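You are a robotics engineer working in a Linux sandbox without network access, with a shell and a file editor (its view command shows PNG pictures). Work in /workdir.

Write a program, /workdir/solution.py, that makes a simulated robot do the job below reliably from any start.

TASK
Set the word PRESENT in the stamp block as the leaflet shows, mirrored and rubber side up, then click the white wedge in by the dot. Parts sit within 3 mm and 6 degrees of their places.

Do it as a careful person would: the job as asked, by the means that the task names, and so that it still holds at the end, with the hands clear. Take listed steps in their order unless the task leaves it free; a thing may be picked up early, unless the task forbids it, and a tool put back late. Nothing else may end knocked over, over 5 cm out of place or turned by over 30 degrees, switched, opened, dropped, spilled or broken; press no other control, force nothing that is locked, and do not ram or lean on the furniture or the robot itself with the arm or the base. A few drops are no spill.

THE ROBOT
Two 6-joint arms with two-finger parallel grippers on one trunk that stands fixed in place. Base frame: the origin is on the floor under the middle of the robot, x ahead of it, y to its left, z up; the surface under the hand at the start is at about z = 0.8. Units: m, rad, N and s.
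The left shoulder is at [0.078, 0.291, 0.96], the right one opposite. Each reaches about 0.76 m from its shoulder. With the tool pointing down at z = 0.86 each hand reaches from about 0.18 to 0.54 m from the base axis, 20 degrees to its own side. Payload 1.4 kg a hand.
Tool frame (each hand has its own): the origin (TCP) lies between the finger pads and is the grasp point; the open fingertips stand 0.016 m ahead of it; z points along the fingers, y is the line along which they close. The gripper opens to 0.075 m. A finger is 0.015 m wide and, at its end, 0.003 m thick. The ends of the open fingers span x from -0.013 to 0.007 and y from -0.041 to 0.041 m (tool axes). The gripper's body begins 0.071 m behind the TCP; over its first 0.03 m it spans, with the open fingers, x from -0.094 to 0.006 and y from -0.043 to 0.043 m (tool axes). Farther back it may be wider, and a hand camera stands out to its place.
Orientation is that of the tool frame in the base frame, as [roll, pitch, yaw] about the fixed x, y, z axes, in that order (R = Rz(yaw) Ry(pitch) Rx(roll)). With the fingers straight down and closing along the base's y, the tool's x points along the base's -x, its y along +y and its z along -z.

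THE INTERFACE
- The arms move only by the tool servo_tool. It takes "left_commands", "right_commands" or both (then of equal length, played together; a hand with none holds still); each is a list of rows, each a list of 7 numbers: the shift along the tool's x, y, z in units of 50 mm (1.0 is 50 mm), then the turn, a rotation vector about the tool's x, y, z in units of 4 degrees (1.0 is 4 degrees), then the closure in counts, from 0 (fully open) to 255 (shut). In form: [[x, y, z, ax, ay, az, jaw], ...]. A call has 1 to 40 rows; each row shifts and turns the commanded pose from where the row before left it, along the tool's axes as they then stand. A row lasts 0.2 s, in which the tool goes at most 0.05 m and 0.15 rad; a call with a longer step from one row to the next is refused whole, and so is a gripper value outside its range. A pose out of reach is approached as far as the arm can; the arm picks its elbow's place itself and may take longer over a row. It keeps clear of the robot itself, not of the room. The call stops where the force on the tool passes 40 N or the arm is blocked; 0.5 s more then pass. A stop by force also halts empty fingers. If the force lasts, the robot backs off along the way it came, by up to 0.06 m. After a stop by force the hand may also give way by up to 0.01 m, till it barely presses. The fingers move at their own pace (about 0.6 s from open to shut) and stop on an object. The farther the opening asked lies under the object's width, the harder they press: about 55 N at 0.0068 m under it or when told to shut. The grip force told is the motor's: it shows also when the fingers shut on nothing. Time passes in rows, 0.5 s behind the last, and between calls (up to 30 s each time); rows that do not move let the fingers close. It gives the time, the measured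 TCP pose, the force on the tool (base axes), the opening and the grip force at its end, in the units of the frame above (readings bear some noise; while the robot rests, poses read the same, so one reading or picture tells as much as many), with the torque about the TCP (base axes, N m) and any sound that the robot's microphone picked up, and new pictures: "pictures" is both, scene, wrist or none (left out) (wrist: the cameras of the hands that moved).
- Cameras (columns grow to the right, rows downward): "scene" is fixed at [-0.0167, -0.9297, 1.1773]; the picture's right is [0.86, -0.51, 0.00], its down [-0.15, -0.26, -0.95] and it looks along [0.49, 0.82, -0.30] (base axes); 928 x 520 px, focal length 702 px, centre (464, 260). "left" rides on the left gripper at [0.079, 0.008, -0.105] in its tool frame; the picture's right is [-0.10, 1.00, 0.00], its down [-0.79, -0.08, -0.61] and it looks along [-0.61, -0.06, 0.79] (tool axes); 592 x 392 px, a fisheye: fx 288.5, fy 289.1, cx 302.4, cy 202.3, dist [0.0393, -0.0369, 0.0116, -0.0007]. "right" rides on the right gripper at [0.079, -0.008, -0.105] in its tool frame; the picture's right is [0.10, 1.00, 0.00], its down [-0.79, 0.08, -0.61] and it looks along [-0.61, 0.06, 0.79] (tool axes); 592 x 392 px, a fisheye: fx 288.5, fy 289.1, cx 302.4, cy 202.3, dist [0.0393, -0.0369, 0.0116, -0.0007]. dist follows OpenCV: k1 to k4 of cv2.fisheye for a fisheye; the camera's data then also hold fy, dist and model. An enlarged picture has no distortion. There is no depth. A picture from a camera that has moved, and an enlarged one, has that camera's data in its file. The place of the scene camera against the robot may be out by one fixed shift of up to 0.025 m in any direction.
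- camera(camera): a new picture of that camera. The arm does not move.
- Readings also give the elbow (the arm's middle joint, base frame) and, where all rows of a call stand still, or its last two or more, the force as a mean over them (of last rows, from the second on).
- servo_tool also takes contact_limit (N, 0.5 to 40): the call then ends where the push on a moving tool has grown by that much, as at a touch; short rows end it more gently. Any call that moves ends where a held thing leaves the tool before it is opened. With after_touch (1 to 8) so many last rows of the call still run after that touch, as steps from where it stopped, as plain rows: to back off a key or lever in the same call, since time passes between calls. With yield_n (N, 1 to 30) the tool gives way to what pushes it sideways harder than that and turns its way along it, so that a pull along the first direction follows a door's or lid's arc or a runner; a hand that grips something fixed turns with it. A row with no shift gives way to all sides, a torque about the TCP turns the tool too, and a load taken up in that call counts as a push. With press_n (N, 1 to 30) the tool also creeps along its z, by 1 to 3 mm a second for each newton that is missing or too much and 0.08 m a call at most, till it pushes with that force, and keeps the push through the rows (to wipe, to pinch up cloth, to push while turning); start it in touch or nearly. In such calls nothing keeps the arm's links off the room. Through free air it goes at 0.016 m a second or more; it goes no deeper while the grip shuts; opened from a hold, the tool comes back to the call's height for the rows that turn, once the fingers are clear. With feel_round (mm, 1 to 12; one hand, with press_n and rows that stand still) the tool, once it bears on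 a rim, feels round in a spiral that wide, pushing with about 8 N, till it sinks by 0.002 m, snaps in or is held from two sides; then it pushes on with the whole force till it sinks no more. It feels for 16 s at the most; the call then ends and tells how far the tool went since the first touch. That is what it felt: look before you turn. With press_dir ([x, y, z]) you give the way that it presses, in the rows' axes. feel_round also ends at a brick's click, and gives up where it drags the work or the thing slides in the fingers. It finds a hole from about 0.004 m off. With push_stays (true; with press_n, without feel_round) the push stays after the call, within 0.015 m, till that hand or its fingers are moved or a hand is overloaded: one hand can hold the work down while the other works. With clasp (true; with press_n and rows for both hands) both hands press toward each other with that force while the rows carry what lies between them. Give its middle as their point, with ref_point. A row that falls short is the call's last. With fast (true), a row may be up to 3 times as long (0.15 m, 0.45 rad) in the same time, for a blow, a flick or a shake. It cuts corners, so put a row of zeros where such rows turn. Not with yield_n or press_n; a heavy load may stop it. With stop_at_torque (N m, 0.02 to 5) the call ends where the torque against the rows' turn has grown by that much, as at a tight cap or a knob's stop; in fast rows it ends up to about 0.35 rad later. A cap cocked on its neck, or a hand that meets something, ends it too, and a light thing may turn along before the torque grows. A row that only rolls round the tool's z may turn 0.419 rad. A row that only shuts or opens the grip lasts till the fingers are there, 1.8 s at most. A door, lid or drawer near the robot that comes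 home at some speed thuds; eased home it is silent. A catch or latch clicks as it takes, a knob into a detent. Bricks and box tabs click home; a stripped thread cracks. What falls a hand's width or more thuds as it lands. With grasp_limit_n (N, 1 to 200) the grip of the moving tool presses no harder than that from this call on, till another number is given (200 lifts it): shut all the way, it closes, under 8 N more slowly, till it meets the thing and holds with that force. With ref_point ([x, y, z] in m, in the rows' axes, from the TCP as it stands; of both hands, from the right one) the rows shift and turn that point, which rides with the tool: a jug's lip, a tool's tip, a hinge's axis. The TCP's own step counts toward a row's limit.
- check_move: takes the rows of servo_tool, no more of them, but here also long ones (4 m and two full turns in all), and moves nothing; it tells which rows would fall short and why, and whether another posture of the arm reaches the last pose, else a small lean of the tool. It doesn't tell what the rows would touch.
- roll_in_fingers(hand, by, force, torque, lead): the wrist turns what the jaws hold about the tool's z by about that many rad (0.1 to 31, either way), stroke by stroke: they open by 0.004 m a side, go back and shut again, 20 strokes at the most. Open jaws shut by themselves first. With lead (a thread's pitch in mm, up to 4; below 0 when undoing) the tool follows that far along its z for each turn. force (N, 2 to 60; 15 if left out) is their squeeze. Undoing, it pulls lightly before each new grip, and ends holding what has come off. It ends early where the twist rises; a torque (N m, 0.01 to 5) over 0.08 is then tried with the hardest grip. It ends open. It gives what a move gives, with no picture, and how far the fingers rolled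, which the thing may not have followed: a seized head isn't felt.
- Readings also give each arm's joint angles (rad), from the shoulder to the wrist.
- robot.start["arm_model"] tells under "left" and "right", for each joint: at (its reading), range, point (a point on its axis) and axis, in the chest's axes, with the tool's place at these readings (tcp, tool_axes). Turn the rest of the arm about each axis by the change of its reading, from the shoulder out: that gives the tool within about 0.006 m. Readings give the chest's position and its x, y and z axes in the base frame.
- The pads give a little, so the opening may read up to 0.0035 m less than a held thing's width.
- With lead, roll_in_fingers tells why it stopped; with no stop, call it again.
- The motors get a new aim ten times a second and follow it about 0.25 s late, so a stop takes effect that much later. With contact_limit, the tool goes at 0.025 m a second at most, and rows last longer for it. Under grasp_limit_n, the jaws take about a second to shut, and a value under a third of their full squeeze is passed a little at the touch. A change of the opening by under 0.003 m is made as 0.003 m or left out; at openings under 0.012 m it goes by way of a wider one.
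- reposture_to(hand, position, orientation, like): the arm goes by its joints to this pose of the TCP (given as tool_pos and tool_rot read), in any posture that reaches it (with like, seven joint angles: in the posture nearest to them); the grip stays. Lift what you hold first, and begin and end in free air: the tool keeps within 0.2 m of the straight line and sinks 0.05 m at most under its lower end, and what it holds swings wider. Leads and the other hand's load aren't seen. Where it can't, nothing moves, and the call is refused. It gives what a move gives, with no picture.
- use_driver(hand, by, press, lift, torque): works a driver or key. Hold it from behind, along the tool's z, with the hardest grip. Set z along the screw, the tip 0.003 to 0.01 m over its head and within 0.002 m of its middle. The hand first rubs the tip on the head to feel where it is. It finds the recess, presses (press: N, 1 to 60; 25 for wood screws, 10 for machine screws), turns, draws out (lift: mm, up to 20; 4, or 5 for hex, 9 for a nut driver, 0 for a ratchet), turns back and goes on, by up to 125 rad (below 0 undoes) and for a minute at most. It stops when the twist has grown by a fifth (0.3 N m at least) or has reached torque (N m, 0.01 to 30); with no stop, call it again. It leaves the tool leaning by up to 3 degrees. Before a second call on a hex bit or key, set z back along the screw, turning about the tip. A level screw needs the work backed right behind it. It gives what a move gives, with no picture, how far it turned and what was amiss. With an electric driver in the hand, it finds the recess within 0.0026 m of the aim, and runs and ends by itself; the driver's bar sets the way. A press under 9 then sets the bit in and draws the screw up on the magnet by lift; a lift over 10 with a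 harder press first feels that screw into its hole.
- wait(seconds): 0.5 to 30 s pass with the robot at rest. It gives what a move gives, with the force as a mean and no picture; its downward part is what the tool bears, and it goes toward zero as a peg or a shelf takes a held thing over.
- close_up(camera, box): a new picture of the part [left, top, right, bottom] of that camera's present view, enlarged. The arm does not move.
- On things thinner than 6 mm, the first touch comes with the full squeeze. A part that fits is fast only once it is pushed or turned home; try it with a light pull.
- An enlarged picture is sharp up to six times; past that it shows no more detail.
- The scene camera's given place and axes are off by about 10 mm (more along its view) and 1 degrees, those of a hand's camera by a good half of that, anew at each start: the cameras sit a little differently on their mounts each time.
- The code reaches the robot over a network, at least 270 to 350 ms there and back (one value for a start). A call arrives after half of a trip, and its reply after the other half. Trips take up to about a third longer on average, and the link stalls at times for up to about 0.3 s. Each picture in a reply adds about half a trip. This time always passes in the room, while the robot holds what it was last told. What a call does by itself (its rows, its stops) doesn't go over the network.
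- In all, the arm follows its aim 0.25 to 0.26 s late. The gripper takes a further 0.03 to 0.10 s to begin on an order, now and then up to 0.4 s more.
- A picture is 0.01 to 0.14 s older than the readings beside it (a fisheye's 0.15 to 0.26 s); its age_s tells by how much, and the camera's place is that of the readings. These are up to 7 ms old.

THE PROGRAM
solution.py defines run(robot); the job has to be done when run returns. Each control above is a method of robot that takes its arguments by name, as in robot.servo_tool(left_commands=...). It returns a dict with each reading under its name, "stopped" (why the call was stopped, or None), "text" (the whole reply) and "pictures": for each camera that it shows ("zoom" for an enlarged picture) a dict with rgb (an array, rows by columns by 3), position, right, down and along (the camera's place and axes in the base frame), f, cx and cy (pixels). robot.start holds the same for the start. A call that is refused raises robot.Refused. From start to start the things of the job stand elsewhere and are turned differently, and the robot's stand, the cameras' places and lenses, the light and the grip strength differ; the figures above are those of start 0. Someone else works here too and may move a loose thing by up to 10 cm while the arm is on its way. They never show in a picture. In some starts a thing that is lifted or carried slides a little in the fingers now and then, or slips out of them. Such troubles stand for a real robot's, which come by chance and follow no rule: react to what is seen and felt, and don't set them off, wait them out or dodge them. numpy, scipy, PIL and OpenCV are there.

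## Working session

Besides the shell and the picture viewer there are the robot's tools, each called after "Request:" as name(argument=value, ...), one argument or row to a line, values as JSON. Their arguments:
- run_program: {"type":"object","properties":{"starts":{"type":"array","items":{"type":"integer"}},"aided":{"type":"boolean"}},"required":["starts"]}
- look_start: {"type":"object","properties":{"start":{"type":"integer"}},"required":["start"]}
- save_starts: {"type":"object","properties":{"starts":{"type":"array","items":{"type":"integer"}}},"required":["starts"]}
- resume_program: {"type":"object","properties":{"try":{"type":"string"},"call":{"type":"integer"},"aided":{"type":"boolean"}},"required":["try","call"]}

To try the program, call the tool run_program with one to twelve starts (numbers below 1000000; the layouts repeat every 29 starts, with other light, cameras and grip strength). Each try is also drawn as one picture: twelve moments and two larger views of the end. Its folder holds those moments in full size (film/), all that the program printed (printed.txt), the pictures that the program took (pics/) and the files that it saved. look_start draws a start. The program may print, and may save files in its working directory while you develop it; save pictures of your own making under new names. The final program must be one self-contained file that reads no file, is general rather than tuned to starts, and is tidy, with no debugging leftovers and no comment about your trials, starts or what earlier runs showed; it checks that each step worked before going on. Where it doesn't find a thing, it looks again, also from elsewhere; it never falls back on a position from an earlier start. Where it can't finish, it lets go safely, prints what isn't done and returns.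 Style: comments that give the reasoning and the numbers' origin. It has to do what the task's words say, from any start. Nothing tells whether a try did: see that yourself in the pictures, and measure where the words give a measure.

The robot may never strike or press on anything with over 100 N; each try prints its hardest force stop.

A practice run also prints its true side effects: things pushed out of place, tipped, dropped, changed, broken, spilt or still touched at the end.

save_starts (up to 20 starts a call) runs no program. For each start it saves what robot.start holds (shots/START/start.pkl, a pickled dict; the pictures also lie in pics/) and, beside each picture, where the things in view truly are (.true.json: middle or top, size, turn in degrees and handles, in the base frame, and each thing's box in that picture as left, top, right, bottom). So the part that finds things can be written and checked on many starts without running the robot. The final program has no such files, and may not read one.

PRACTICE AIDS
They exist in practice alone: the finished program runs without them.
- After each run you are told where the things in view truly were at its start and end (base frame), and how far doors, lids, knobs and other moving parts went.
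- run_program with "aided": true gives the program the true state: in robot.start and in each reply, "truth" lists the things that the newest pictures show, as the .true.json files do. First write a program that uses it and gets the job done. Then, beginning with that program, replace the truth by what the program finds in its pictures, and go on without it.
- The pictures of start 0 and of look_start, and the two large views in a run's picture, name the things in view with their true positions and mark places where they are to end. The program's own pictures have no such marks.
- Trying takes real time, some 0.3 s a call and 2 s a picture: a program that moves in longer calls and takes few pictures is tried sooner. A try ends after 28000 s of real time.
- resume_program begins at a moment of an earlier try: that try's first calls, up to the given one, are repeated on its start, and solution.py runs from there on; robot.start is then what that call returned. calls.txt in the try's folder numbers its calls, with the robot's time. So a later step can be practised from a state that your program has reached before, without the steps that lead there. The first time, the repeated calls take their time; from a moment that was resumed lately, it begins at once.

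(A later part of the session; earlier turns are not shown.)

Request:
run_program(
  starts=[104,112,113,114,115,116,117,118,119,120,121,122],
  aided=true,
)

```text
start 104: the program ran to its end; ended at 679 s after 408 calls; force stops 0; side effects: none; picture: runs/017_start104/film.png
truly, at the start (base frame, m): orange letter stamp middle [0.475, -0.175, 0.821], turned 140.0 degrees; blue letter stamp middle [0.595, -0.265, 0.816], turned 139.0 degrees; red letter stamp middle [0.381, -0.119, 0.821], turned -56.0 degrees; green letter stamp middle [0.453, -0.303, 0.812], turned 88.0 degrees; red letter stamp middle [0.491, 0.129, 0.821], turned -100.0 degrees; yellow letter stamp middle [0.357, 0.054, 0.812], turned 160.0 degrees; teal letter stamp middle [0.47, 0.075, 0.821], turned -97.0 degrees; locking wedge middle [0.589, -0.225, 0.812], turned -1.0 degrees; purple letter stamp middle [0.415, 0.13, 0.821], turned -78.0 degrees; stamp leaflet middle [0.505, -0.544, 0.933], turned -93.0 degrees; gesso jar lid middle [0.638, 0.152, 0.807], turned -90.0 degrees; pink letter stamp middle [0.413, -0.06, 0.821], turned -95.0 degrees
truly, at the end (base frame, m): orange letter stamp middle [0.504, 0.0, 0.835], turned -90.0 degrees; blue letter stamp middle [0.505, -0.019, 0.835], turned -90.0 degrees; red letter stamp middle [0.505, -0.038, 0.835], turned -90.0 degrees; green letter stamp middle [0.505, -0.053, 0.835], turned -90.0 degrees; red letter stamp middle [0.505, -0.069, 0.835], turned -90.0 degrees; yellow letter stamp middle [0.505, -0.086, 0.835], turned -90.0 degrees; teal letter stamp middle [0.504, -0.104, 0.835], turned -90.0 degrees; locking wedge middle [0.504, -0.121, 0.833], turned -90.0 degrees; purple letter stamp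 middle [0.415, 0.13, 0.821], turned -78.0 degrees; stamp leaflet middle [0.505, -0.544, 0.933], turned -93.0 degrees; pink letter stamp middle [0.413, -0.06, 0.821], turned -95.0 degrees; type board middle [0.475, -0.06, 0.808], turned -90.0 degrees; stamp block middle [0.504, -0.059, 0.821], turned -90.0 degrees
truly, parts that move: journal cover turns from 0 (shut) to 180 (open) degrees: 180 at the start, 180 to 180 on the way, 180 at the end
[408 679]   follow [ -7. -16.  -2.  -1.   2.  -5.] [-1. -5. -1. -1.  3.  1.] True True
real 1379 s, cpu 97 s, 401 MB

start 112: the program ran to its end; ended at 605 s after 362 calls; force stops 0; side effects: none; picture: runs/017_start112/film.png
truly, at the start (base frame, m): orange letter stamp middle [0.484, -0.229, 0.821], turned -135.0 degrees; blue letter stamp middle [0.545, -0.311, 0.81], turned 100.0 degrees; red letter stamp middle [0.421, -0.167, 0.821], turned -69.0 degrees; green letter stamp middle [0.402, -0.278, 0.821], turned 29.0 degrees; red letter stamp middle [0.536, 0.092, 0.821], turned 147.0 degrees; yellow letter stamp middle [0.373, 0.018, 0.821], turned -149.0 degrees; teal letter stamp middle [0.47, 0.075, 0.821], turned -97.0 degrees; locking wedge middle [0.51, -0.184, 0.816], turned -166.0 degrees; stamp leaflet middle [0.492, -0.54, 0.933], turned -88.0 degrees; purple letter stamp middle [0.415, 0.13, 0.821], turned -78.0 degrees; gesso jar lid middle [0.638, 0.152, 0.807], turned -90.0 degrees; pink letter stamp middle [0.413, -0.06, 0.821], turned -95.0 degrees
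truly, at the end (base frame, m): orange letter stamp middle [0.506, 0.0, 0.835], turned -90.0 degrees; blue letter stamp middle [0.505, -0.019, 0.835], turned 90.0 degrees; red letter stamp middle [0.505, -0.038, 0.835], turned -90.0 degrees; green letter stamp middle [0.505, -0.053, 0.835], turned -90.0 degrees; red letter stamp middle [0.505, -0.069, 0.835], turned -90.0 degrees; yellow letter stamp middle [0.505, -0.087, 0.835], turned -91.0 degrees; teal letter stamp middle [0.505, -0.105, 0.835], turned -91.0 degrees; locking wedge middle [0.505, -0.121, 0.833], turned -90.0 degrees; purple letter stamp middle [0.415, 0.13, 0.821], turned -78.0 degrees; stamp leaflet middle [0.492, -0.54, 0.933], turned -88.0 degrees; pink letter stamp middle [0.413, -0.06, 0.821], turned -95.0 degrees; type board middle [0.475, -0.06, 0.808], turned -90.0 degrees; stamp block middle [0.505, -0.06, 0.821], turned -90.0 degrees
[362 605]   follow [-5. -6. -8.  6.  4. -7.] [ 0. -0. -4. -0. -2.  2.] True True
real 1240 s, cpu 88 s, 371 MB

start 113: the program ran to its end; ended at 31 s after 18 calls; force stops 0; side effects: none; picture: runs/017_start113/film.png
truly, at the start (base frame, m): orange letter stamp middle [0.509, -0.097, 0.821], turned 80.0 degrees; blue letter stamp middle [0.548, -0.147, 0.821], turned 151.0 degrees; red letter stamp middle [0.453, 0.002, 0.821], turned -122.0 degrees; green letter stamp middle [0.443, -0.149, 0.821], turned -150.0 degrees; red letter stamp middle [0.557, 0.248, 0.821], turned -17.0 degrees; yellow letter stamp middle [0.428, 0.087, 0.821], turned -156.0 degrees; teal letter stamp middle [0.526, 0.18, 0.821], turned 15.0 degrees; locking wedge middle [0.593, -0.016, 0.811], turned 12.0 degrees; stamp leaflet middle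 [0.478, -0.44, 0.933], turned -84.0 degrees; purple letter stamp middle [0.415, 0.23, 0.821], turned -78.0 degrees; pink letter stamp middle [0.413, 0.04, 0.821], turned -95.0 degrees; type board middle [0.475, 0.04, 0.808], turned -90.0 degrees; stamp block middle [0.505, 0.04, 0.821], turned -90.0 degrees; felt pen middle [0.659, -0.223, 0.806], turned -6.0 degrees; felt pen cap middle [0.666, -0.17, 0.806], turned -6.0 degrees; crumpled paper towel middle [0.683, -0.459, 0.818], its own corners [[0.664, -0.427, 0.804], [0.655, -0.475, 0.809], [0.72, -0.469, 0.804], [0.723, -0.439, 0.824]], 41% lying open
truly, at the end (base frame, m): orange letter stamp middle [0.509, -0.097, 0.821], turned 80.0 degrees; blue letter stamp middle [0.548, -0.147, 0.821], turned 151.0 degrees; red letter stamp middle [0.453, 0.002, 0.821], turned -122.0 degrees; green letter stamp middle [0.443, -0.149, 0.821], turned -150.0 degrees; red letter stamp middle [0.557, 0.248, 0.821], turned -17.0 degrees; yellow letter stamp middle [0.428, 0.087, 0.821], turned -156.0 degrees; teal letter stamp middle [0.526, 0.18, 0.821], turned 15.0 degrees; locking wedge middle [0.593, -0.016, 0.811], turned 12.0 degrees; pink letter stamp middle [0.413, 0.04, 0.821], turned -95.0 degrees; purple letter stamp middle [0.415, 0.23, 0.821], turned -78.0 degrees; type board middle [0.475, 0.04, 0.808], turned -90.0 degrees; stamp leaflet middle [0.478, -0.44, 0.933], turned -84.0 degrees; stamp block middle [0.505, 0.04, 0.821], turned -90.0 degrees; gesso jar lid middle [0.638, 0.252, 0.807], turned -90.0 degrees
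Not done: the stamp block was not found. Not in place: T, N, E, S, E, R, P, wedge.
real 47 s, cpu 2 s, 167 MB

start 114: the program ran to its end; ended at 674 s after 435 calls; force stops 0; side effects: none; picture: runs/017_start114/film.png
truly, at the start (base frame, m): orange letter stamp middle [0.494, -0.264, 0.821], turned 175.0 degrees; blue letter stamp middle [0.468, -0.354, 0.812], turned -4.0 degrees; red letter stamp middle [0.388, -0.174, 0.821], turned 28.0 degrees; green letter stamp middle [0.378, -0.305, 0.821], turned 97.0 degrees; red letter stamp middle [0.511, 0.048, 0.821], turned 53.0 degrees; yellow letter stamp middle [0.385, -0.074, 0.821], turned 172.0 degrees; teal letter stamp middle [0.452, -0.01, 0.821], turned -61.0 degrees; locking wedge middle [0.513, -0.226, 0.816], turned 146.0 degrees; pink letter stamp middle [0.413, -0.11, 0.821], turned -95.0 degrees; type board middle [0.475, -0.11, 0.808], turned -90.0 degrees; stamp block middle [0.505, -0.11, 0.821], turned -90.0 degrees; purple letter stamp middle [0.415, 0.08, 0.821], turned -78.0 degrees; felt pen cap middle [0.666, -0.32, 0.806], turned -6.0 degrees; stamp leaflet middle [0.502, -0.598, 0.933], turned -88.0 degrees; index card middle [0.6, 0.51, 0.801], turned -88.0 degrees; felt pen middle [0.659, -0.373, 0.806], turned -6.0 degrees
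truly, at the end (base frame, m): orange letter stamp middle [0.506, -0.05, 0.835], turned -90.0 degrees; blue letter stamp middle [0.505, -0.069, 0.835], turned 90.0 degrees; red letter stamp middle [0.505, -0.088, 0.835], turned -90.0 degrees; green letter stamp middle [0.506, -0.103, 0.835], turned -90.0 degrees; red letter stamp middle [0.505, -0.119, 0.835], turned -90.0 degrees; yellow letter stamp middle [0.505, -0.136, 0.835], turned -90.0 degrees; teal letter stamp middle [0.506, -0.154, 0.835], turned -90.0 degrees; locking wedge middle [0.505, -0.171, 0.833], turned 89.0 degrees; pink letter stamp middle [0.413, -0.11, 0.821], turned -95.0 degrees; purple letter stamp middle [0.415, 0.08, 0.821], turned -78.0 degrees; type board middle [0.475, -0.11, 0.808], turned -90.0 degrees; stamp leaflet middle [0.502, -0.598, 0.933], turned -88.0 degrees; stamp block middle [0.505, -0.109, 0.821], turned -90.0 degrees
[435 674]   follow [ 6. -8.  4. -2. -8.  0.] [ 1. -7.  4. -0. -1. -1.] True True
real 1468 s, cpu 107 s, 371 MB

start 115: the program ran to its end; ended at 666 s after 385 calls; force stops 0; side effects: none; picture: runs/017_start115/film.png
truly, at the start (base frame, m): orange letter stamp middle [0.493, -0.064, 0.821], turned -90.0 degrees; blue letter stamp middle [0.559, -0.136, 0.821], turned 52.0 degrees; red letter stamp middle [0.405, -0.031, 0.821], turned -59.0 degrees; green letter stamp middle [0.451, -0.094, 0.821], turned -23.0 degrees; red letter stamp middle [0.541, 0.235, 0.821], turned -165.0 degrees; yellow letter stamp middle [0.398, 0.193, 0.821], turned -153.0 degrees; teal letter stamp middle [0.501, 0.216, 0.821], turned 171.0 degrees; locking wedge middle [0.549, -0.06, 0.816], turned 42.0 degrees; stamp leaflet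 middle [0.416, -0.422, 0.933], turned -89.0 degrees; purple letter stamp middle [0.415, 0.28, 0.821], turned -78.0 degrees; pink letter stamp middle [0.413, 0.09, 0.821], turned -95.0 degrees; type board middle [0.475, 0.09, 0.808], turned -90.0 degrees; stamp block middle [0.505, 0.09, 0.821], turned -90.0 degrees; round brush middle [0.44, -0.685, 0.804], turned 95.0 degrees; crumpled paper towel middle [0.683, -0.409, 0.818], its own corners [[0.664, -0.377, 0.804], [0.655, -0.425, 0.809], [0.72, -0.419, 0.804], [0.723, -0.389, 0.824]], 41% lying open; gesso jar lid middle [0.638, 0.302, 0.807], turned -90.0 degrees
truly, at the end (base frame, m): orange letter stamp middle [0.505, 0.15, 0.835], turned -90.0 degrees; blue letter stamp middle [0.505, 0.131, 0.835], turned 90.0 degrees; red letter stamp middle [0.505, 0.112, 0.835], turned -90.0 degrees; green letter stamp middle [0.505, 0.097, 0.835], turned -90.0 degrees; red letter stamp middle [0.505, 0.081, 0.835], turned -90.0 degrees; yellow letter stamp middle [0.505, 0.064, 0.835], turned -90.0 degrees; teal letter stamp middle [0.505, 0.046, 0.835], turned -90.0 degrees; locking wedge middle [0.505, 0.029, 0.833], turned 90.0 degrees; stamp leaflet middle [0.416, -0.422, 0.933], turned -89.0 degrees; purple letter stamp middle [0.415, 0.28, 0.821], turned -78.0 degrees; pink letter stamp middle [0.413, 0.09, 0.821], turned -95.0 degrees; type board middle [0.475, 0.09, 0.808], turned -90.0 degrees; stamp block middle [0.505, 0.09, 0.821], turned -90.0 degrees
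[385 666]   follow [ -4. -14.  -2.   4.  -1.  -8.] [ 3. -1.  2. -5. -3.  3.] True True
real 1287 s, cpu 80 s, 370 MB

start 116: the program ran to its end; ended at 782 s after 450 calls; force stops 0; side effects: none; picture: runs/017_start116/film.png
truly, at the start (base frame, m): orange letter stamp middle [0.482, -0.13, 0.821], turned 176.0 degrees; blue letter stamp middle [0.534, -0.204, 0.816], turned 43.0 degrees; red letter stamp middle [0.408, -0.021, 0.821], turned 11.0 degrees; green letter stamp middle [0.41, -0.218, 0.811], turned 17.0 degrees; red letter stamp middle [0.563, 0.217, 0.821], turned 88.0 degrees; yellow letter stamp middle [0.422, 0.089, 0.821], turned -71.0 degrees; teal letter stamp middle [0.47, 0.175, 0.821], turned -97.0 degrees; locking wedge middle [0.549, -0.081, 0.816], turned -162.0 degrees; stamp leaflet middle [0.48, -0.461, 0.933], turned -98.0 degrees; purple letter stamp middle [0.415, 0.23, 0.821], turned -78.0 degrees; pink letter stamp middle [0.413, 0.04, 0.821], turned -95.0 degrees; type board middle [0.475, 0.04, 0.808], turned -90.0 degrees; stamp block middle [0.505, 0.04, 0.821], turned -90.0 degrees; felt pen middle [0.659, -0.223, 0.806], turned -6.0 degrees; felt pen cap middle [0.666, -0.17, 0.806], turned -6.0 degrees; crumpled paper towel middle [0.683, -0.459, 0.818], its own corners [[0.664, -0.427, 0.804], [0.655, -0.475, 0.809], [0.72, -0.469, 0.804], [0.723, -0.439, 0.824]], 41% lying open
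truly, at the end (base frame, m): orange letter stamp middle [0.504, 0.1, 0.835], turned -90.0 degrees; blue letter stamp middle [0.504, 0.081, 0.835], turned 90.0 degrees; red letter stamp middle [0.504, 0.062, 0.835], turned -90.0 degrees; green letter stamp middle [0.504, 0.047, 0.835], turned -90.0 degrees; red letter stamp middle [0.504, 0.031, 0.835], turned -90.0 degrees; yellow letter stamp middle [0.504, 0.014, 0.835], turned -90.0 degrees; teal letter stamp middle [0.504, -0.004, 0.835], turned -90.0 degrees; locking wedge middle [0.504, -0.021, 0.833], turned -90.0 degrees; purple letter stamp middle [0.415, 0.23, 0.821], turned -78.0 degrees; stamp leaflet middle [0.479, -0.461, 0.933], turned -97.0 degrees; pink letter stamp middle [0.413, 0.04, 0.821], turned -95.0 degrees; type board middle [0.475, 0.04, 0.808], turned -90.0 degrees; stamp block middle [0.504, 0.041, 0.821], turned -90.0 degrees
[450 782]   follow [ -2.  -4. -12.   8.  -0.  -0.] [-1.  4. -9.  6.  0. -2.] True True
real 1507 s, cpu 101 s, 371 MB

start 117: the program ran to its end; ended at 577 s after 372 calls; force stops 0; side effects: none; picture: runs/017_start117/film.png
truly, at the start (base frame, m): orange letter stamp middle [0.451, -0.181, 0.821], turned -172.0 degrees; blue letter stamp middle [0.578, -0.277, 0.821], turned -116.0 degrees; red letter stamp middle [0.385, -0.104, 0.821], turned -167.0 degrees; green letter stamp middle [0.35, -0.328, 0.812], turned 126.0 degrees; red letter stamp middle [0.507, 0.122, 0.821], turned -78.0 degrees; yellow letter stamp middle [0.435, -0.005, 0.821], turned 60.0 degrees; teal letter stamp middle [0.455, 0.038, 0.821], turned -82.0 degrees; locking wedge middle [0.597, -0.205, 0.81], turned -2.0 degrees; stamp leaflet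 middle [0.484, -0.567, 0.933], turned -92.0 degrees; purple letter stamp middle [0.415, 0.13, 0.821], turned -78.0 degrees; gesso jar lid middle [0.638, 0.152, 0.807], turned -90.0 degrees; pink letter stamp middle [0.413, -0.06, 0.821], turned -95.0 degrees
truly, at the end (base frame, m): orange letter stamp middle [0.506, 0.0, 0.835], turned -90.0 degrees; blue letter stamp middle [0.505, -0.019, 0.835], turned 90.0 degrees; red letter stamp middle [0.506, -0.038, 0.835], turned -90.0 degrees; green letter stamp middle [0.505, -0.053, 0.835], turned -90.0 degrees; red letter stamp middle [0.506, -0.069, 0.835], turned -90.0 degrees; yellow letter stamp middle [0.505, -0.086, 0.835], turned -90.0 degrees; teal letter stamp middle [0.505, -0.104, 0.835], turned -90.0 degrees; locking wedge middle [0.505, -0.121, 0.833], turned 90.0 degrees; purple letter stamp middle [0.415, 0.13, 0.821], turned -78.0 degrees; stamp leaflet middle [0.484, -0.567, 0.933], turned -92.0 degrees; pink letter stamp middle [0.413, -0.06, 0.821], turned -95.0 degrees; type board middle [0.475, -0.06, 0.808], turned -90.0 degrees; stamp block middle [0.505, -0.06, 0.821], turned -90.0 degrees
truly, parts that move: journal cover turns from 0 (shut) to 180 (open) degrees: 180 at the start, 180 to 180 on the way, 180 at the end
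[372 577]   follow [  1.  -6. -11.   8.  -0.   1.] [-0.  0. -7.  4. -0. -2.] True True
real 1192 s, cpu 88 s, 382 MB

start 118: the program ran to its end; ended at 754 s after 464 calls; force stops 0; side effects: none; picture: runs/017_start118/film.png
truly, at the start (base frame, m): orange letter stamp middle [0.468, -0.229, 0.821], turned -62.0 degrees; blue letter stamp middle [0.46, -0.318, 0.811], turned -10.0 degrees; red letter stamp middle [0.423, -0.094, 0.821], turned -72.0 degrees; green letter stamp middle [0.378, -0.303, 0.812], turned -28.0 degrees; red letter stamp middle [0.488, 0.14, 0.821], turned -19.0 degrees; yellow letter stamp middle [0.431, -0.014, 0.821], turned -49.0 degrees; teal letter stamp middle [0.452, 0.075, 0.821], turned 31.0 degrees; locking wedge middle [0.589, -0.206, 0.813], turned -2.0 degrees; purple letter stamp middle [0.415, 0.13, 0.821], turned -78.0 degrees; stamp leaflet middle [0.5, -0.55, 0.933], turned -89.0 degrees; pink letter stamp middle [0.413, -0.06, 0.821], turned -95.0 degrees; type board middle [0.475, -0.06, 0.808], turned -90.0 degrees; stamp block middle [0.505, -0.06, 0.821], turned -90.0 degrees
truly, at the end (base frame, m): orange letter stamp middle [0.506, 0.0, 0.835], turned -90.0 degrees; blue letter stamp middle [0.505, -0.019, 0.835], turned 90.0 degrees; red letter stamp middle [0.506, -0.038, 0.835], turned -90.0 degrees; green letter stamp middle [0.505, -0.053, 0.835], turned -90.0 degrees; red letter stamp middle [0.505, -0.069, 0.835], turned -90.0 degrees; yellow letter stamp middle [0.505, -0.086, 0.835], turned -90.0 degrees; teal letter stamp middle [0.505, -0.104, 0.835], turned -90.0 degrees; locking wedge middle [0.505, -0.121, 0.833], turned -89.0 degrees; purple letter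 stamp middle [0.415, 0.13, 0.821], turned -78.0 degrees; stamp leaflet middle [0.5, -0.55, 0.933], turned -89.0 degrees; pink letter stamp middle [0.413, -0.06, 0.821], turned -95.0 degrees; type board middle [0.475, -0.06, 0.808], turned -90.0 degrees; stamp block middle [0.505, -0.06, 0.821], turned -90.0 degrees
truly, parts that move: journal cover turns from 0 (shut) to 180 (open) degrees: 180 at the start, 180 to 180 on the way, 180 at the end
[464 754]   follow [ 0. -6. -3. -3. -0.  2.] [ 2. -7.  3. -3.  1.  1.] True True
real 1479 s, cpu 112 s, 401 MB

start 119: the program ran to its end; ended at 810 s after 466 calls; force stops 0; side effects: none; picture: runs/017_start119/film.png
truly, at the start (base frame, m): orange letter stamp middle [0.448, -0.053, 0.821], turned -70.0 degrees; blue letter stamp middle [0.523, -0.121, 0.821], turned 159.0 degrees; red letter stamp middle [0.342, 0.044, 0.811], turned 105.0 degrees; green letter stamp middle [0.386, -0.163, 0.807], turned -44.0 degrees; red letter stamp middle [0.508, 0.317, 0.821], turned -169.0 degrees; yellow letter stamp middle [0.41, 0.203, 0.821], turned 20.0 degrees; teal letter stamp middle [0.506, 0.231, 0.821], turned -12.0 degrees; locking wedge middle [0.561, -0.001, 0.816], turned -63.0 degrees; stamp leaflet middle [0.431, -0.406, 0.933], turned -90.0 degrees; purple letter stamp middle [0.415, 0.28, 0.821], turned -78.0 degrees; pink letter stamp middle [0.413, 0.09, 0.821], turned -95.0 degrees; type board middle [0.475, 0.09, 0.808], turned -90.0 degrees; stamp block middle [0.505, 0.09, 0.821], turned -90.0 degrees; felt pen middle [0.659, -0.173, 0.806], turned -6.0 degrees; gesso jar lid middle [0.638, 0.302, 0.807], turned -90.0 degrees; crumpled paper towel middle [0.683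, -0.409, 0.818], its own corners [[0.664, -0.377, 0.804], [0.655, -0.425, 0.809], [0.72, -0.419, 0.804], [0.723, -0.389, 0.824]], 41% lying open
truly, at the end (base frame, m): orange letter stamp middle [0.504, 0.15, 0.835], turned -90.0 degrees; blue letter stamp middle [0.504, 0.131, 0.835], turned 90.0 degrees; red letter stamp middle [0.505, 0.112, 0.835], turned -90.0 degrees; green letter stamp middle [0.504, 0.097, 0.835], turned -90.0 degrees; red letter stamp middle [0.505, 0.081, 0.835], turned -90.0 degrees; yellow letter stamp middle [0.505, 0.064, 0.835], turned -90.0 degrees; teal letter stamp middle [0.505, 0.046, 0.835], turned -90.0 degrees; locking wedge middle [0.505, 0.029, 0.833], turned -90.0 degrees; stamp leaflet middle [0.431, -0.406, 0.933], turned -90.0 degrees; purple letter stamp middle [0.415, 0.28, 0.821], turned -78.0 degrees; pink letter stamp middle [0.413, 0.09, 0.821], turned -95.0 degrees; type board middle [0.475, 0.09, 0.808], turned -90.0 degrees; stamp block middle [0.505, 0.091, 0.821], turned -90.0 degrees
[466 810]   follow [  9.   2. -22.  11.  -4.   8.] [ -5.  10. -23.  14.   2.  -5.] True True
real 1599 s, cpu 116 s, 371 MB

start 120: the program ran to its end; ended at 550 s after 346 calls; force stops 0; side effects: none; picture: runs/017_start120/film.png
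truly, at the start (base frame, m): orange letter stamp middle [0.42, -0.195, 0.821], turned -82.0 degrees; blue letter stamp middle [0.527, -0.22, 0.821], turned -39.0 degrees; red letter stamp middle [0.402, -0.086, 0.821], turned 0.0 degrees; green letter stamp middle [0.347, -0.216, 0.821], turned -105.0 degrees; red letter stamp middle [0.44, 0.14, 0.821], turned -28.0 degrees; yellow letter stamp middle [0.323, 0.021, 0.821], turned -42.0 degrees; teal letter stamp middle [0.42, 0.075, 0.821], turned -97.0 degrees; locking wedge middle [0.509, -0.16, 0.816], turned 180.0 degrees; purple letter stamp middle [0.365, 0.13, 0.821], turned -78.0 degrees; stamp leaflet middle [0.441, -0.551, 0.933], turned -94.0 degrees; pink letter stamp middle [0.363, -0.06, 0.821], turned -95.0 degrees; type board middle [0.425, -0.06, 0.808], turned -90.0 degrees; stamp block middle [0.455, -0.06, 0.821], turned -90.0 degrees; gesso jar lid middle [0.588, 0.152, 0.807], turned -90.0 degrees; gesso jar middle [0.638, 0.072, 0.843], turned -90.0 degrees; crumpled paper towel middle [0.632, -0.559, 0.818], its own corners [[0.614, -0.527, 0.804], [0.605, -0.575, 0.809], [0.67, -0.569, 0.804], [0.673, -0.54, 0.824]], 41% lying open
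truly, at the end (base frame, m): orange letter stamp middle [0.455, 0.0, 0.835], turned -90.0 degrees; blue letter stamp middle [0.455, -0.019, 0.835], turned 90.0 degrees; red letter stamp middle [0.455, -0.038, 0.835], turned -90.0 degrees; green letter stamp middle [0.455, -0.053, 0.835], turned -90.0 degrees; red letter stamp middle [0.455, -0.069, 0.835], turned -90.0 degrees; yellow letter stamp middle [0.455, -0.086, 0.835], turned -90.0 degrees; teal letter stamp middle [0.456, -0.104, 0.835], turned -90.0 degrees; locking wedge middle [0.455, -0.121, 0.833], turned -89.0 degrees; purple letter stamp middle [0.365, 0.13, 0.821], turned -78.0 degrees; stamp leaflet middle [0.441, -0.551, 0.933], turned -94.0 degrees; pink letter stamp middle [0.363, -0.06, 0.821], turned -95.0 degrees; type board middle [0.425, -0.06, 0.808], turned -90.0 degrees; stamp block middle [0.455, -0.059, 0.821], turned -90.0 degrees; felt pen middle [0.609, -0.323, 0.806], turned -6.0 degrees; felt pen cap middle [0.616, -0.27, 0.806], turned -6.0 degrees
truly, parts that move: journal cover turns from 0 (shut) to 180 (open) degrees: 180 at the start, 180 to 180 on the way, 180 at the end
[346 550]   follow [-8. -5. -1. -2.  1. -9.] [ 1.  4. -8.  2. -0.  2.] True True
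real 1124 s, cpu 79 s, 371 MB

start 121: the program ran to its end; ended at 546 s after 341 calls; force stops 0; side effects: none; picture: runs/017_start121/film.png
truly, at the start (base frame, m): orange letter stamp middle [0.41, -0.263, 0.821], turned 43.0 degrees; blue letter stamp middle [0.505, -0.335, 0.821], turned 0.0 degrees; red letter stamp middle [0.342, -0.164, 0.821], turned 5.0 degrees; green letter stamp middle [0.464, -0.338, 0.821], turned 15.0 degrees; red letter stamp middle [0.44, 0.107, 0.821], turned 82.0 degrees; yellow letter stamp middle [0.342, -0.035, 0.821], turned 156.0 degrees; teal letter stamp middle [0.404, 0.033, 0.821], turned -56.0 degrees; locking wedge middle [0.51, -0.198, 0.816], turned -75.0 degrees; stamp leaflet middle [0.437, -0.587, 0.933], turned -88.0 degrees; purple letter stamp middle [0.365, 0.08, 0.821], turned -78.0 degrees; index card middle [0.55, 0.51, 0.801], turned -88.0 degrees; gesso jar lid middle [0.588, 0.102, 0.807], turned -90.0 degrees
truly, at the end (base frame, m): orange letter stamp middle [0.454, -0.05, 0.835], turned -90.0 degrees; blue letter stamp middle [0.455, -0.069, 0.835], turned 90.0 degrees; red letter stamp middle [0.455, -0.088, 0.835], turned -90.0 degrees; green letter stamp middle [0.455, -0.103, 0.835], turned -90.0 degrees; red letter stamp middle [0.455, -0.119, 0.835], turned -90.0 degrees; yellow letter stamp middle [0.455, -0.136, 0.835], turned -90.0 degrees; teal letter stamp middle [0.455, -0.154, 0.835], turned -90.0 degrees; locking wedge middle [0.455, -0.171, 0.833], turned -89.0 degrees; pink letter stamp middle [0.363, -0.11, 0.821], turned -95.0 degrees; stamp leaflet middle [0.437, -0.587, 0.933], turned -88.0 degrees; purple letter stamp middle [0.365,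 0.08, 0.821], turned -78.0 degrees; type board middle [0.425, -0.11, 0.808], turned -90.0 degrees; stamp block middle [0.455, -0.11, 0.821], turned -90.0 degrees; index card middle [0.55, 0.51, 0.801], turned -88.0 degrees; felt pen middle [0.609, -0.373, 0.806], turned -6.0 degrees; felt pen cap middle [0.616, -0.32, 0.806], turned -6.0 degrees
[341 546]   follow [-9. -2. -9. -1.  1. -7.] [ 1. -4.  7. -9.  1.  3.] True True
real 1147 s, cpu 76 s, 371 MB

start 122: the program ran to its end; ended at 712 s after 419 calls; force stops 0; side effects: none; picture: runs/017_start122/film.png
truly, at the start (base frame, m): orange letter stamp middle [0.498, -0.18, 0.821], turned 68.0 degrees; blue letter stamp middle [0.613, -0.271, 0.821], turned -151.0 degrees; red letter stamp middle [0.424, -0.1, 0.821], turned 136.0 degrees; green letter stamp middle [0.423, -0.284, 0.821], turned 75.0 degrees; red letter stamp middle [0.543, 0.138, 0.821], turned 57.0 degrees; yellow letter stamp middle [0.47, 0.001, 0.821], turned -130.0 degrees; teal letter stamp middle [0.507, 0.099, 0.821], turned 152.0 degrees; locking wedge middle [0.572, -0.212, 0.816], turned -32.0 degrees; stamp leaflet middle [0.501, -0.543, 0.933], turned -95.0 degrees; purple letter stamp middle [0.465, 0.13, 0.821], turned -78.0 degrees; pink letter stamp middle [0.463, -0.06, 0.821], turned -95.0 degrees
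truly, at the end (base frame, m): orange letter stamp middle [0.556, 0.0, 0.835], turned -90.0 degrees; blue letter stamp middle [0.556, -0.019, 0.835], turned -90.0 degrees; red letter stamp middle [0.556, -0.038, 0.835], turned -90.0 degrees; green letter stamp middle [0.556, -0.053, 0.835], turned -90.0 degrees; red letter stamp middle [0.556, -0.069, 0.835], turned -90.0 degrees; yellow letter stamp middle [0.556, -0.086, 0.835], turned -90.0 degrees; teal letter stamp middle [0.556, -0.104, 0.835], turned -90.0 degrees; locking wedge middle [0.555, -0.121, 0.833], turned -90.0 degrees; purple letter stamp middle [0.465, 0.13, 0.821], turned -78.0 degrees; stamp leaflet middle [0.501, -0.543, 0.933], turned -95.0 degrees; pink letter stamp middle [0.463, -0.06, 0.821], turned -95.0 degrees
[419 712]   follow [ -1.  -6. -12.  25.   2.   3.] [ -2.   8. -21.  12.   1.  -1.] True True
real 1440 s, cpu 88 s, 370 MB
```

```bash
cd /workdir && ls runs/017_start113 runs/017_start113/pics | head -40 && cat runs/017_start113/log.txt | head -60; cat src/5_scene.py
```

```text
runs/017_start113:
calls.txt
film
film.png
log.txt
pics
printed.txt
rec.pkl
solution.py

runs/017_start113/pics:
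000_left.json
000_left.png
000_right.json
000_right.png
000_scene.json
000_scene.png
008_left.json
008_left.png
010_right.json
010_right.png
013_left.json
013_left.png
015_left.json
015_left.png
018_left.json
018_left.png
020_left.json
020_left.png
023_left.json
023_left.png
[2 4]   follow [-9. -8.  4. -5.  2. -8.] [0. 0. 0. 0. 0. 0.] True True
[4 9]   follow [-1. -5. -4.  5.  5. -4.] [0. 0. 0. 0. 0. 0.] True True
[5 10]   follow [-0. 10.  2.  0. -5. -1.] [ 1.  1. -1.  1. -0.  1.] True True
[7 12]   follow [-4. 15. -1. -0. -3. -3.] [ 0.  1.  1. -1. -1.  1.] True True
[9 16]   follow [-0.  3.  0.  3.  3. -4.] [ 1. -0. -1.  1.  0.  1.] True True
[10 16]   place left share 0.52 rough [-14.9   0.5   7.7 -23.6  33.4  22.5]
[10 16]   place left share 0.52 rough [-17.7 -21.2   8.9 -41.7  31.7 -79.5]
[10 16]   place left share 0.52 rough [-17.2  15.1   7.5  -5.   35.6 124.7]
[11 20]   follow [ 3.  3.  4. -5. -3.  7.] [ 1. -1. -1.  0. -0.  2.] True True
[12 20]   place left share 0.50 rough [ -9.8   2.4   5.4 -27.9  12.4  27.4]
[12 20]   place left share 0.25 rough [ -15.8  -30.6    2.   -38.4   20.8 -159.2]
[12 20]   place left share 0.48 rough [ -6.8  29.8   3.3 -60.3  12.4 -81.4]
[13 23]   follow [-2. -5. -3.  6.  4.  1.] [ 1. -1. -2.  1.  0.  1.] True True
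[14 23]   place left share 0.27 rough [-17.3  46.2   8.  -24.9  29.7  21.5]
[14 23]   place left share 0.28 rough [-25.3  61.3   8.3  -5.1  33.4 123.8]
[14 23]   place left share 0.48 rough [-47.6  18.   16.9  13.5  28.  226.1]
[15 26]   follow [-4.  4.  6. -9.  2. -4.] [ 1. -0. -1.  0. -0.  1.] True True
[16 26]   place left share 0.61 rough [-25.4   3.9   9.8  -6.   45.8  21.2]
[16 26]   place left share 0.62 rough [-28.4 -16.2  10.7 -25.8  45.1 -81.3]
[16 26]   place left share 0.63 rough [-24.4  24.3   9.4  13.8  46.3 123.7]
[17 30]   follow [ 2. -9.  5.  2.  3.  5.] [ 2. -1. -2.  1. -1.  1.] True True
[18 30]   place left share 0.43 rough [-13.8  -8.2   8.9 -22.5   8.3  34.6]
[18 30]   place left share 0.43 rough [-20.1  13.1   9.3  -9.1   9.7 134.3]
[18 30]   place left share 0.43 rough [ -9.5 -26.6   8.4 -37.7   7.7 -66.3]
Not done: the stamp block was not found. Not in place: T, N, E, S, E, R, P, wedge.
real 47 s, cpu 2 s, 167 MB
# ---------------------------------------------------------------------------------------------
# Finding the fingers, the block, the leaflet and the loose parts
# ---------------------------------------------------------------------------------------------

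# A finger's outline as its camera sees it (tool frame, y from the finger's inner face): down the
# outer front edge, across the tip and back up the inner rear edge.
FINGER_OUTLINE = np.array([[7.6, 20.3, -45], [6.5, 7.6, -11.7], [6.0, 3.0, 16], [6.0, 0.4, 16],
                           [-6.7, 0.4, 16.3], [-31.5, 0.4, -18]]) / 1000


def fit_mount(picture, side, opening):
    """The camera's true pose in the tool frame, from the open fingers' outlines; None if unclear."""
    corners = FINGER_OUTLINE + [0, opening / 2, 0]
    edges = np.vstack([segment(a, b, 0.002) for a, b in zip(corners, corners[1:])])
    edges = np.vstack([edges, edges * [1, -1, 1, -1, 1, -1]])
    view = View(picture, nominal_mount(side), [])
    light = view.tone.mean(2)
    pixels, normals = view.edge_normals(np.eye(4), edges)
    inward = view.pixels(np.c_[np.full(len(edges), -0.005), np.sign(edges[:, 1]) * (opening / 2 + 0.006),
                               np.full(len(edges), -0.02)]) - pixels
    outward = -np.sign(np.median((inward * normals).sum(1)))
    # The mount may be out by some 5 mm, and by more along the view: try all shifts to 3 times that.
    shifts = grid(np.arange(-14, 15), np.arange(-14, 15), np.arange(-24, 25, 3)) / 1000 @ view.pose[:3, :3].T
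    places, beside = view.pixels(edges[::3, :3] + shifts[:, None]), 1.5 * outward * normals[::3]
    contrast = (sample(light, places + beside) - sample(light, places - beside)).clip(-1, 3).mean(1)
    T = pose(p=shifts[contrast.argmax()])
    for reach in (3, 2, 1.5, 1.5):
        pixels, normals = view.edge_normals(T, edges)
        offsets = np.arange(-reach - 1, reach + 1.1, 0.25)
        rise = np.gradient(profiles(light, pixels, normals, offsets), axis=1) * 4 * outward
        offset, steepness = nearest_peak(rise, offsets, reach)
        slopes = view.edge_slopes(T, edges, pixels, normals)
        step, _ = robust_step(slopes, offset, 0.3 * ramp(steepness, 0.1, 1), reach / 5,
                              firmness([0.02] * 3 + [0.01] * 3), untwist(inv(T)))
        T = T @ twist(step)
    fitting = (np.abs(offset - slopes @ step) < 0.5) & (steepness > 0.3)
    return inv(T) @ view.pose if fitting.mean() > 0.65 else None


def plan_view(view, xs, ys, z):
    """The picture laid onto a level plane, rows along x: its points, colours and what is seen."""
    points = grid(xs, ys, [z])
    shape = (len(xs), len(ys))
    return (points.reshape(shape + (3,)), sample(view.rgb, view.pixels(points)).reshape(shape + (3,)),
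            view.sees(points).reshape(shape))


def guess_block(view):
    """Likely poses of the block in a view posed in the base frame: a reddish bar on a yellowish board."""
    cell = 0.004
    points, rgb, seen = plan_view(view, np.arange(0.15, 0.85, cell), np.arange(-0.55, 0.55, cell), 0.8 - TABLE_Z - 0.01)
    logs = np.log(rgb + 6)
    red = (logs[..., 0] - logs[..., 1]).clip(0, 0.45)
    yellow = (logs[..., 0] - logs[..., 2]).clip(0, 0.45)
    red, yellow = (np.where(seen, m, m[seen].mean()).astype(np.float32) for m in (red, yellow))
    found = []
    for yaw in rad(np.arange(-30, 31, 6)):
        x, y, _ = (grid(np.arange(-45, 46), np.arange(-72, 73), [0]) * cell @ rot(2, yaw)).T.reshape(3, 91, 145)
        score = 0
        for image, outside in ((red, np.maximum(np.abs(x) - BLOCK_X, np.abs(y) - BLOCK_Y)),
                               (yellow, np.maximum(np.abs(x - BOARD_MID) - BOARD_X, np.abs(y) - BOARD_Y))):
            inner, ring = outside < 0, (outside > 0.005) & (outside < 0.035)
            score = score + cv2.filter2D(image, -1, (inner / inner.sum() - ring / ring.sum()).astype(np.float32))
        best = np.unravel_index(score.argmax(), score.shape)
        found.append((score[best], pose(rot(2, yaw), points[best] + 0.01 * UP)))
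    return [T for _, T in ranked(found)[:3]]


def slide_along(view, T, solids, spread):
    """The long edges fit as well at any shift along the slot, so the short ones are tried at each."""
    edges = FIXTURE.edges[FIXTURE.short]
    edges = edges[~hidden(view.eye, apply(T, edges[:, :3]), carried(T, solids))]
    shifts = np.arange(-80, 81) * 0.0005
    poses = T @ pose(p=np.outer(shifts, (0, 1, 0)))
    points = apply(poses, edges[:, :3])
    pixels = view.pixels(points)
    across = unit(view.pixels(apply(poses, edges[:, :3] + 1e-4 * edges[:, 3:])) - pixels)[..., ::-1] * [0.7, -0.7]
    steepness = norm(sample(view.tone, pixels + across) - sample(view.tone, pixels - across), axis=-1) / 1.4
    seen = view.sees(points.reshape(-1, 3)).reshape(steepness.shape)
    votes = (seen * (ramp(steepness, 0.1, 0.6) - 0.3)).sum(1)
    # A shift has to win six points more than staying does, and yet more if it is beyond the spread.
    return poses[(votes - 6 * ramp(np.abs(shifts), 0, 0.004) - 0.15 * (shifts / spread) ** 2).argmax()]


def fit_fixture(view, covariance, solids, rough, ends):
    """How the block and board seem displaced in a view, the covariance of that, and the share of
    their edges that fit. If rough, their colours first draw the fit in from 30 pixels away.
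    Without ends, only the edges along the slot are used."""
    T, prior = np.eye(4), np.linalg.inv(covariance)
    logs = np.log(view.tone ** 2 + 4)
    red, yellow = (logs[..., 0] - logs[..., 1]).clip(0, 0.45), (logs[..., 0] - logs[..., 2]).clip(-0.1, 0.4)
    for reach in (30, 24, 16, 10) * rough + (6, 4, 5, 3, 3):
        if reach == 5 and ends:
            T = slide_along(view, T, solids, np.sqrt(covariance[1, 1]))
        ok = view.sees(apply(T, FIXTURE.edges[:, :3]), carried(T, solids)) & (ends | ~FIXTURE.short)
        if reach > 6:                              # only where the block and the board end
            far = (np.cross(FIXTURE.edges[:, 3:], UP) * (view.eye - FIXTURE.edges[:, :3])).sum(1) < 0
            ok &= np.isin(FIXTURE.names, ("foot", "board foot")) | np.isin(FIXTURE.names, ("rim", "board")) & far
        if ok.sum() < 30:
            return np.eye(4), covariance, 0.0
        edges = FIXTURE.edges[ok]
        pixels, normals = view.edge_normals(T, edges)
        if reach > 6:
            offsets = np.arange(-reach - 5.0, reach + 5.5)
            of_board = np.isin(FIXTURE.names[ok], ("board", "board foot"))[:, None]
            sums = np.where(of_board, *(profiles(m, pixels, normals, offsets) for m in (yellow, red))).cumsum(1)
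            rise = (sums[:, :-10] + sums[:, 10:] - 2 * sums[:, 5:-5]) / 5
            offset, height = nearest_peak(rise, offsets[5:-5] + 0.5, reach)
            weights, scale = ramp(height, 0, 0.12) ** 2, reach / 6
        else:
            offset, steepness = find_edges(view, pixels, normals, reach)
            weights, scale = ramp(steepness, 0, 0.6) ** 2, reach / 4
        slopes = view.edge_slopes(T, edges, pixels, normals)
        # Neighbouring points of an edge err alike, so five count as one.
        step, information = robust_step(slopes, offset, weights / 5, scale, prior, untwist(inv(T)))
        T = T @ twist(step)
    fits, short = (np.abs(offset - slopes @ step) < 1) & (weights > 0.1), FIXTURE.short[ok]
    share = min((fits[kind].sum() + 4) / (kind.sum() + 5) for kind in (short, ~short))
    return T, np.linalg.inv(information), share


# The leaflet's stand (origin in the middle of its foot): a sheet that leans back by 30 degrees.
LEAFLET_FOOT, LEAFLET_LENGTH, LEAFLET_HALF = -0.099, 0.309, 0.21
# Its brown drawings of the block, as corners in mm: to the left of its middle, and up the sheet.
LEAFLET_DRAWINGS = [[(192, 212), (102, 201), (105, 173), (194, 187)], [(87, 200), (-203, 200), (-203, 152), (87, 160)],
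                    [(197, 77), (118, 69), (124, 17), (197, 26)], [(88, 103), (-48, 87), (-45, 45), (90, 63)],
                    [(-62, 88), (-199, 88), (-199, 49), (-62, 49)]]


def find_leaflet(views):
    """The pose of the leaflet's stand beside the board, and how well its drawings match."""
    across, up, _ = grid(np.arange(-200, 201, 12), np.arange(8, 240, 12), [0]).T
    brown = np.array([any(cv2.pointPolygonTest(np.float32(d), (a, u), False) > 0 for d in LEAFLET_DRAWINGS)
                      for a, u in zip(across, up)]) * 1.0
    sheet = np.c_[LEAFLET_FOOT + up / 2000, across / 1000, 0.002 + up / 1000 * np.cos(rad(30))]
    centre = np.array([-0.04, -0.5, 0.0])
    for span in ((0.13, 0.12, 0.27), (0.02, 0.02, 0.05)):
        places = centre + grid(*(np.linspace(-s, s, 13) for s in span))
        poses = pose(rot(2, places[:, 2]), np.c_[places[:, :2], np.full(len(places), TABLE_Z)])
        points = apply(poses, sheet)
        match = 0
        for view in views:
            pixels = view.pixels(points)
            chroma, brightness = view.chroma(sample(blur(view.rgb, 1.5), pixels))
            height, width = view.rgb.shape[:2]
            seen = (brightness > -1.3) & (np.abs(pixels - [width / 2, height / 2]) < [width / 2, height / 2]).all(-1)
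            looks_brown = ramp(chroma[..., 0], 0.06, 0.18)
            match = match + (seen * (looks_brown - 0.3) * (brown - brown.mean())).mean(1) / brown.var()
        centre = places[match.argmax()]
    return poses[match.argmax()], match.max()


def colour_spots(view, colours, solids):
    """For each colour, the places on or round the board where the picture shows a patch of it
    that is about as large as a part. The wedge (None) stands out only against the bare board."""
    cell = 0.002
    points, rgb, seen = plan_view(view, np.arange(-0.26, 0.2, cell), np.arange(-0.36, 0.36, cell), -0.016)
    found = {}
    for colour in colours:
        patch = view.likeness(rgb, colour)[BODY] * seen
        if colour is None:
            behind = view.eye + (points - view.eye) * (BOARD_Z - view.eye[2]) / (-0.016 - view.eye[2])
            patch *= (ground(behind) > TABLE_Z) * (norm(view.chroma(rgb)[0], axis=-1) < 0.2)
            patch[patch > 0] *= ~hidden(view.eye, points[patch > 0], solids, 0.002)
            patch = cv2.morphologyEx(patch, cv2.MORPH_OPEN, np.ones((3, 3)))
        if colour == "orange":                     # the block's brown is much the same hue
            block = hidden(view.eye, (points - 0.007 * UP).reshape(-1, 3), FIXTURE.solids[1:], 0.002)
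            patch *= 1 - 0.8 * block.reshape(seen.shape)
        amount = blur(patch, 0.008 / cell)
        peaks = (amount == cv2.dilate(amount, np.ones((11, 11)))) & (amount > 0.1)
        found[colour] = points[peaks][np.argsort(-amount[peaks])[:3]]
    return found
```

```bash
cd /workdir && cat mont.py && python3 mont.py m1.png 3 1 runs/017_start113/pics/000_left.png runs/017_start113/pics/000_right.png runs/017_start113/pics/008_left.png runs/017_start113/pics/013_left.png runs/017_start113/pics/015_left.png runs/017_start113/pics/018_left.png runs/017_start113/pics/020_left.png runs/017_start113/pics/023_left.png runs/017_start113/pics/010_right.png; cat src/7_hand.py | sed -n 1,175p
```

```text
import sys,cv2,numpy as np
def mont(files,cols,out,scale=1.0,labels=None):
    ims=[cv2.imread(f) if isinstance(f,str) else f for f in files]
    ims=[cv2.resize(i,None,fx=scale,fy=scale,interpolation=cv2.INTER_AREA if scale<1 else cv2.INTER_CUBIC) for i in ims]
    h=max(i.shape[0] for i in ims);w=max(i.shape[1] for i in ims)
    rows=(len(ims)+cols-1)//cols
    M=np.zeros((rows*h,cols*w,3),np.uint8)
    for k,i in enumerate(ims):
        i=i.copy()
        if labels: cv2.putText(i,str(labels[k]),(4,18),0,0.6,(0,255,255),2)
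        M[k//cols*h:k//cols*h+i.shape[0],k%cols*w:k%cols*w+i.shape[1]]=i
    cv2.imwrite(out,M)
if __name__=='__main__':
    out,cols,scale=sys.argv[1],int(sys.argv[2]),float(sys.argv[3])
    mont(sys.argv[4:],cols,out,scale,[f.split('/')[-1][:-4] for f in sys.argv[4:]])
# ---------------------------------------------------------------------------------------------
# One arm with its gripper and camera
# ---------------------------------------------------------------------------------------------

class Setback(Exception):
    """A step did not work out; the job looks again and goes on from what it finds."""


FULL_OPENING = 0.075
# A moving joint trails its command by its friction: this far (rad), as measured in slow steps.
LAG = np.array([0.0045, 0.016, 0.009, 0.0095, 0.01, 0.0068])
STIFFNESS = np.array([80, 80, 80, 15, 10, 10])     # N m to the rad, as measured by pressing on the block
# How far the readings may be out before any picture: each joint's zero, the arm's base against
# the block, and a rest at the tool that changes with the posture.
ERROR_SPREAD = np.r_[[0.035] * 6, 0.025, 0.025, 0.012, 0.01, 0.01, 0.1, [0.0015] * 3, [0.007] * 3]
# The board lies loose. Its sliding adds to those errors: a shift, and a turn about a point 0.3 m off.
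SLIDE = np.diag(np.r_[[0] * 6, 1, 1, 0, 0, 0, 1 / 0.3, [0] * 6] ** 2)


class Hand:
    """Moves one arm, and learns from its pictures where that arm truly is."""

    def __init__(self, robot, side):
        self.robot, self.side = robot, side
        self.mount = nominal_mount(side)
        self.base = np.eye(4)                      # the base frame in the block's, once that is found
        self.errors, self.covariance = np.zeros(18), np.diag(ERROR_SPREAD ** 2)
        self.clicked = False
        self.read(robot.start)
        self.command = self.pictured = self.joints
        self.sag = np.zeros(6)                     # the middle of each joint's friction band
        self.heading = np.zeros(6)                 # to which side of that band each joint leans
        self.in_step = False                       # whether command is what the robot aims at
        self.trail = []                            # the last way that it travelled, backwards
        self.jaw = FULL_OPENING
        self.load = None                           # the held part, and its pose in the tool frame
        self.home = ik(side, pose(attitude(0, 8), (0.24, 0.33 * SIDES[side], 1.03)))

    # ----- Where the arm is

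    def read(self, reply):
        self.reply = reply
        turn = Rotation.from_euler("xyz", reply[f"{self.side}_tool_rot"]).as_matrix()
        self.reading = pose(turn, reply[f"{self.side}_tool_pos"])
        self.joints = ik(self.side, self.reading)
        self.opening = reply[f"{self.side}_opening"]
        self.clicked |= any(sound in str(reply.get("heard")) for sound in ("snap", "click"))

    def tool_at(self, q, errors=None):
        errors = self.errors if errors is None else errors
        return twist(errors[..., 6:12]) @ self.base @ fk(self.side, q + errors[..., :6]) @ twist(errors[..., 12:])

    @property
    def tool(self):
        return self.tool_at(self.joints)

    def solve(self, T):
        """The joint readings at which the tool truly stands at T."""
        base = twist(self.errors[6:12]) @ self.base
        return ik(self.side, inv(base) @ T @ inv(twist(self.errors[12:]))) - self.errors[:6]

    def clearances(self, q, room, opening, load=None):
        """The gap between the room and each ball of the arm, the hand and its load."""
        chain = links(self.side, q + self.errors[:6])
        base = twist(self.errors[6:12]) @ self.base
        balls = hand_balls(opening)
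        if load:
            corners = grid((-1, 0, 1), (-1, 0, 1), (-1, 1)) * load[0].half
            balls = np.vstack([balls, np.c_[apply(load[1], corners), np.zeros(len(corners))]])
        groups = [(self.tool_at(q), balls)] + [(base @ chain[k], group) for k, group in ARM_BALLS.items()]
        points = np.concatenate([apply(T, group[:, :3]) for T, group in groups], -2)
        return room.gaps(points) - np.concatenate([group[:, 3] for _, group in groups])

    def strain(self, T, room, opening, lift=0.03):
        """A cost of tool poses: nil with room all round, infinite where the arm cannot stand or
        cannot rise straight up by lift."""
        q = self.solve(T)
        slack = np.minimum(joint_room(q), joint_room(self.solve(pose(p=lift * UP) @ T)))
        cost = np.full(len(T), np.inf)
        # 0.05 rad leave room for the friction band and for small corrections.
        ok = np.flatnonzero(slack > 0.05)
        for chunk in np.array_split(ok, len(ok) // 1500 + 1) if len(ok) else []:
            gaps = self.clearances(q[chunk], room, opening)
            cost[chunk] = np.where(gaps.min(1) > 0.001, 0.25 * (ramp(gaps, 0.008, 0) ** 2).sum(1), np.inf)
        return cost + ramp(slack, 0.2, 0.05) ** 2

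    # ----- Seeing

    def view_of(self, picture):
        fingers = carried(inv(self.mount), finger_solids(self.opening))
        return View(picture, self.tool @ self.mount, fingers)

    def picture(self):
        return self.robot.camera(camera=self.side)["pictures"][self.side]

    def look(self, solids):
        """A new picture, placed by the block and board in it."""
        view = self.view_of(self.picture())
        self.place(view, solids)
        return view

    def place(self, view, solids):
        """Fits a view to the block and lets a Kalman filter put the misfit down to the arm's errors."""
        kept = np.r_[np.ones(12), [np.exp(-norm(self.joints - self.pictured) / 0.5) * 0.9] * 6]
        self.errors = self.errors * kept
        self.covariance = self.covariance * np.outer(kept, kept) + np.diag((1 - kept ** 2) * ERROR_SPREAD ** 2)
        self.pictured = self.joints
        view.pose = self.tool @ self.mount
        slopes = untwist(self.tool_at(self.joints, self.errors + 1e-5 * np.eye(18)) @ inv(self.tool)).T * 1e5
        unsure = np.trace((slopes @ self.covariance @ slopes.T)[:3, :3]) > 0.008 ** 2
        # If no fit holds close by, the board may have been knocked aside; that takes better proof.
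        fits = [(False, True, 0), (True, True, 0), (True, True, 0.015), (False, False, 0)]
        for rough, ends, slid in fits[1:2] if unsure else fits:
            covariance = self.covariance + slid ** 2 * SLIDE
            before = slopes @ covariance @ slopes.T
            shift, after, share = fit_fixture(view, before, solids, rough, ends)
            if share > (0.85 if slid else 0.68):
                gain = covariance @ slopes.T @ np.linalg.inv(before)
                self.errors = self.errors + gain @ untwist(inv(shift))
                self.covariance = covariance - gain @ (before - after) @ gain.T
                view.pose, view.placed = inv(shift) @ view.pose, True
                break
        view.balance()
        log("  place", self.side, "share %.2f" % share, "rough" * rough + "long" * (not ends) + "SLID" * bool(slid), (untwist(inv(self.tool) @ shift @ self.tool) * 1e3).round(1))
        return view.placed

    def enlarge(self, view, point, size):
        """A close-up of size (m) across round a point of the view just taken."""
        half = int(np.clip(view.scale(point) * size * 500, 48, 190))
        limit = np.array(view.rgb.shape[1::-1]) - half
        x, y = np.clip(view.pixels(point), half, limit).astype(int).tolist()
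        reply = self.robot.close_up(camera=self.side, box=[x - half, y - half, x + half, y + half])
        zoom = View(reply["pictures"]["zoom"], view.pose, view.fingers)
        zoom.board_colour = view.board_colour
        return zoom

    # ----- Moving

    def rows(self, commands):
        T = fk(self.side, np.vstack([self.command, commands]))
        steps = untwist(inv(T[:-1]) @ T[1:])
        jaw = round(255 * (1 - self.jaw / FULL_OPENING))
        return np.c_[steps[:, :3] / 0.05, np.degrees(steps[:, 3:]) / 4, np.full(len(steps), jaw)].tolist()

    def send(self, commands, **options):
        """Plays joint commands, a row each. A stop ends it with a Setback."""
        for first in range(0, len(commands), 40):
            batch = commands[first:first + 40]
            try:
                self.read(self.robot.servo_tool(**{f"{self.side}_commands": self.rows(batch)}, **options))
            except self.robot.Refused as refusal:
                raise Setback(f"a move was refused: {refusal}") from None
            self.command = batch[-1]
            if "out of reach" in self.reply["text"]:
                self.in_step = False
            if self.reply["stopped"]:
                self.rest()
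                raise Setback(f"the {self.side} arm stopped: {self.reply['stopped']}")

    def rest(self):
        """After the robot has moved by its own rules, its aim is only known to be near the reading."""
        self.command, self.heading, self.in_step = self.joints, np.zeros(6), False

    def get_in_step(self):
        """Rows are relative, so in free air the aim is set anew by an absolute move on the spot."""
        q = np.clip(self.command, JOINT_LOW + 0.02, JOINT_HIGH - 0.02)
        T = fk(self.side, q)
        try:
            self.read(self.robot.reposture_to(
                hand=self.side, position=T[:3, 3].tolist(), like=self.reply[f"{self.side}_joint angles"],
                orientation=Rotation.from_matrix(T[:3, :3]).as_euler("xyz").tolist()))
            self.command, self.in_step = q, True
        except self.robot.Refused:
            pass
```

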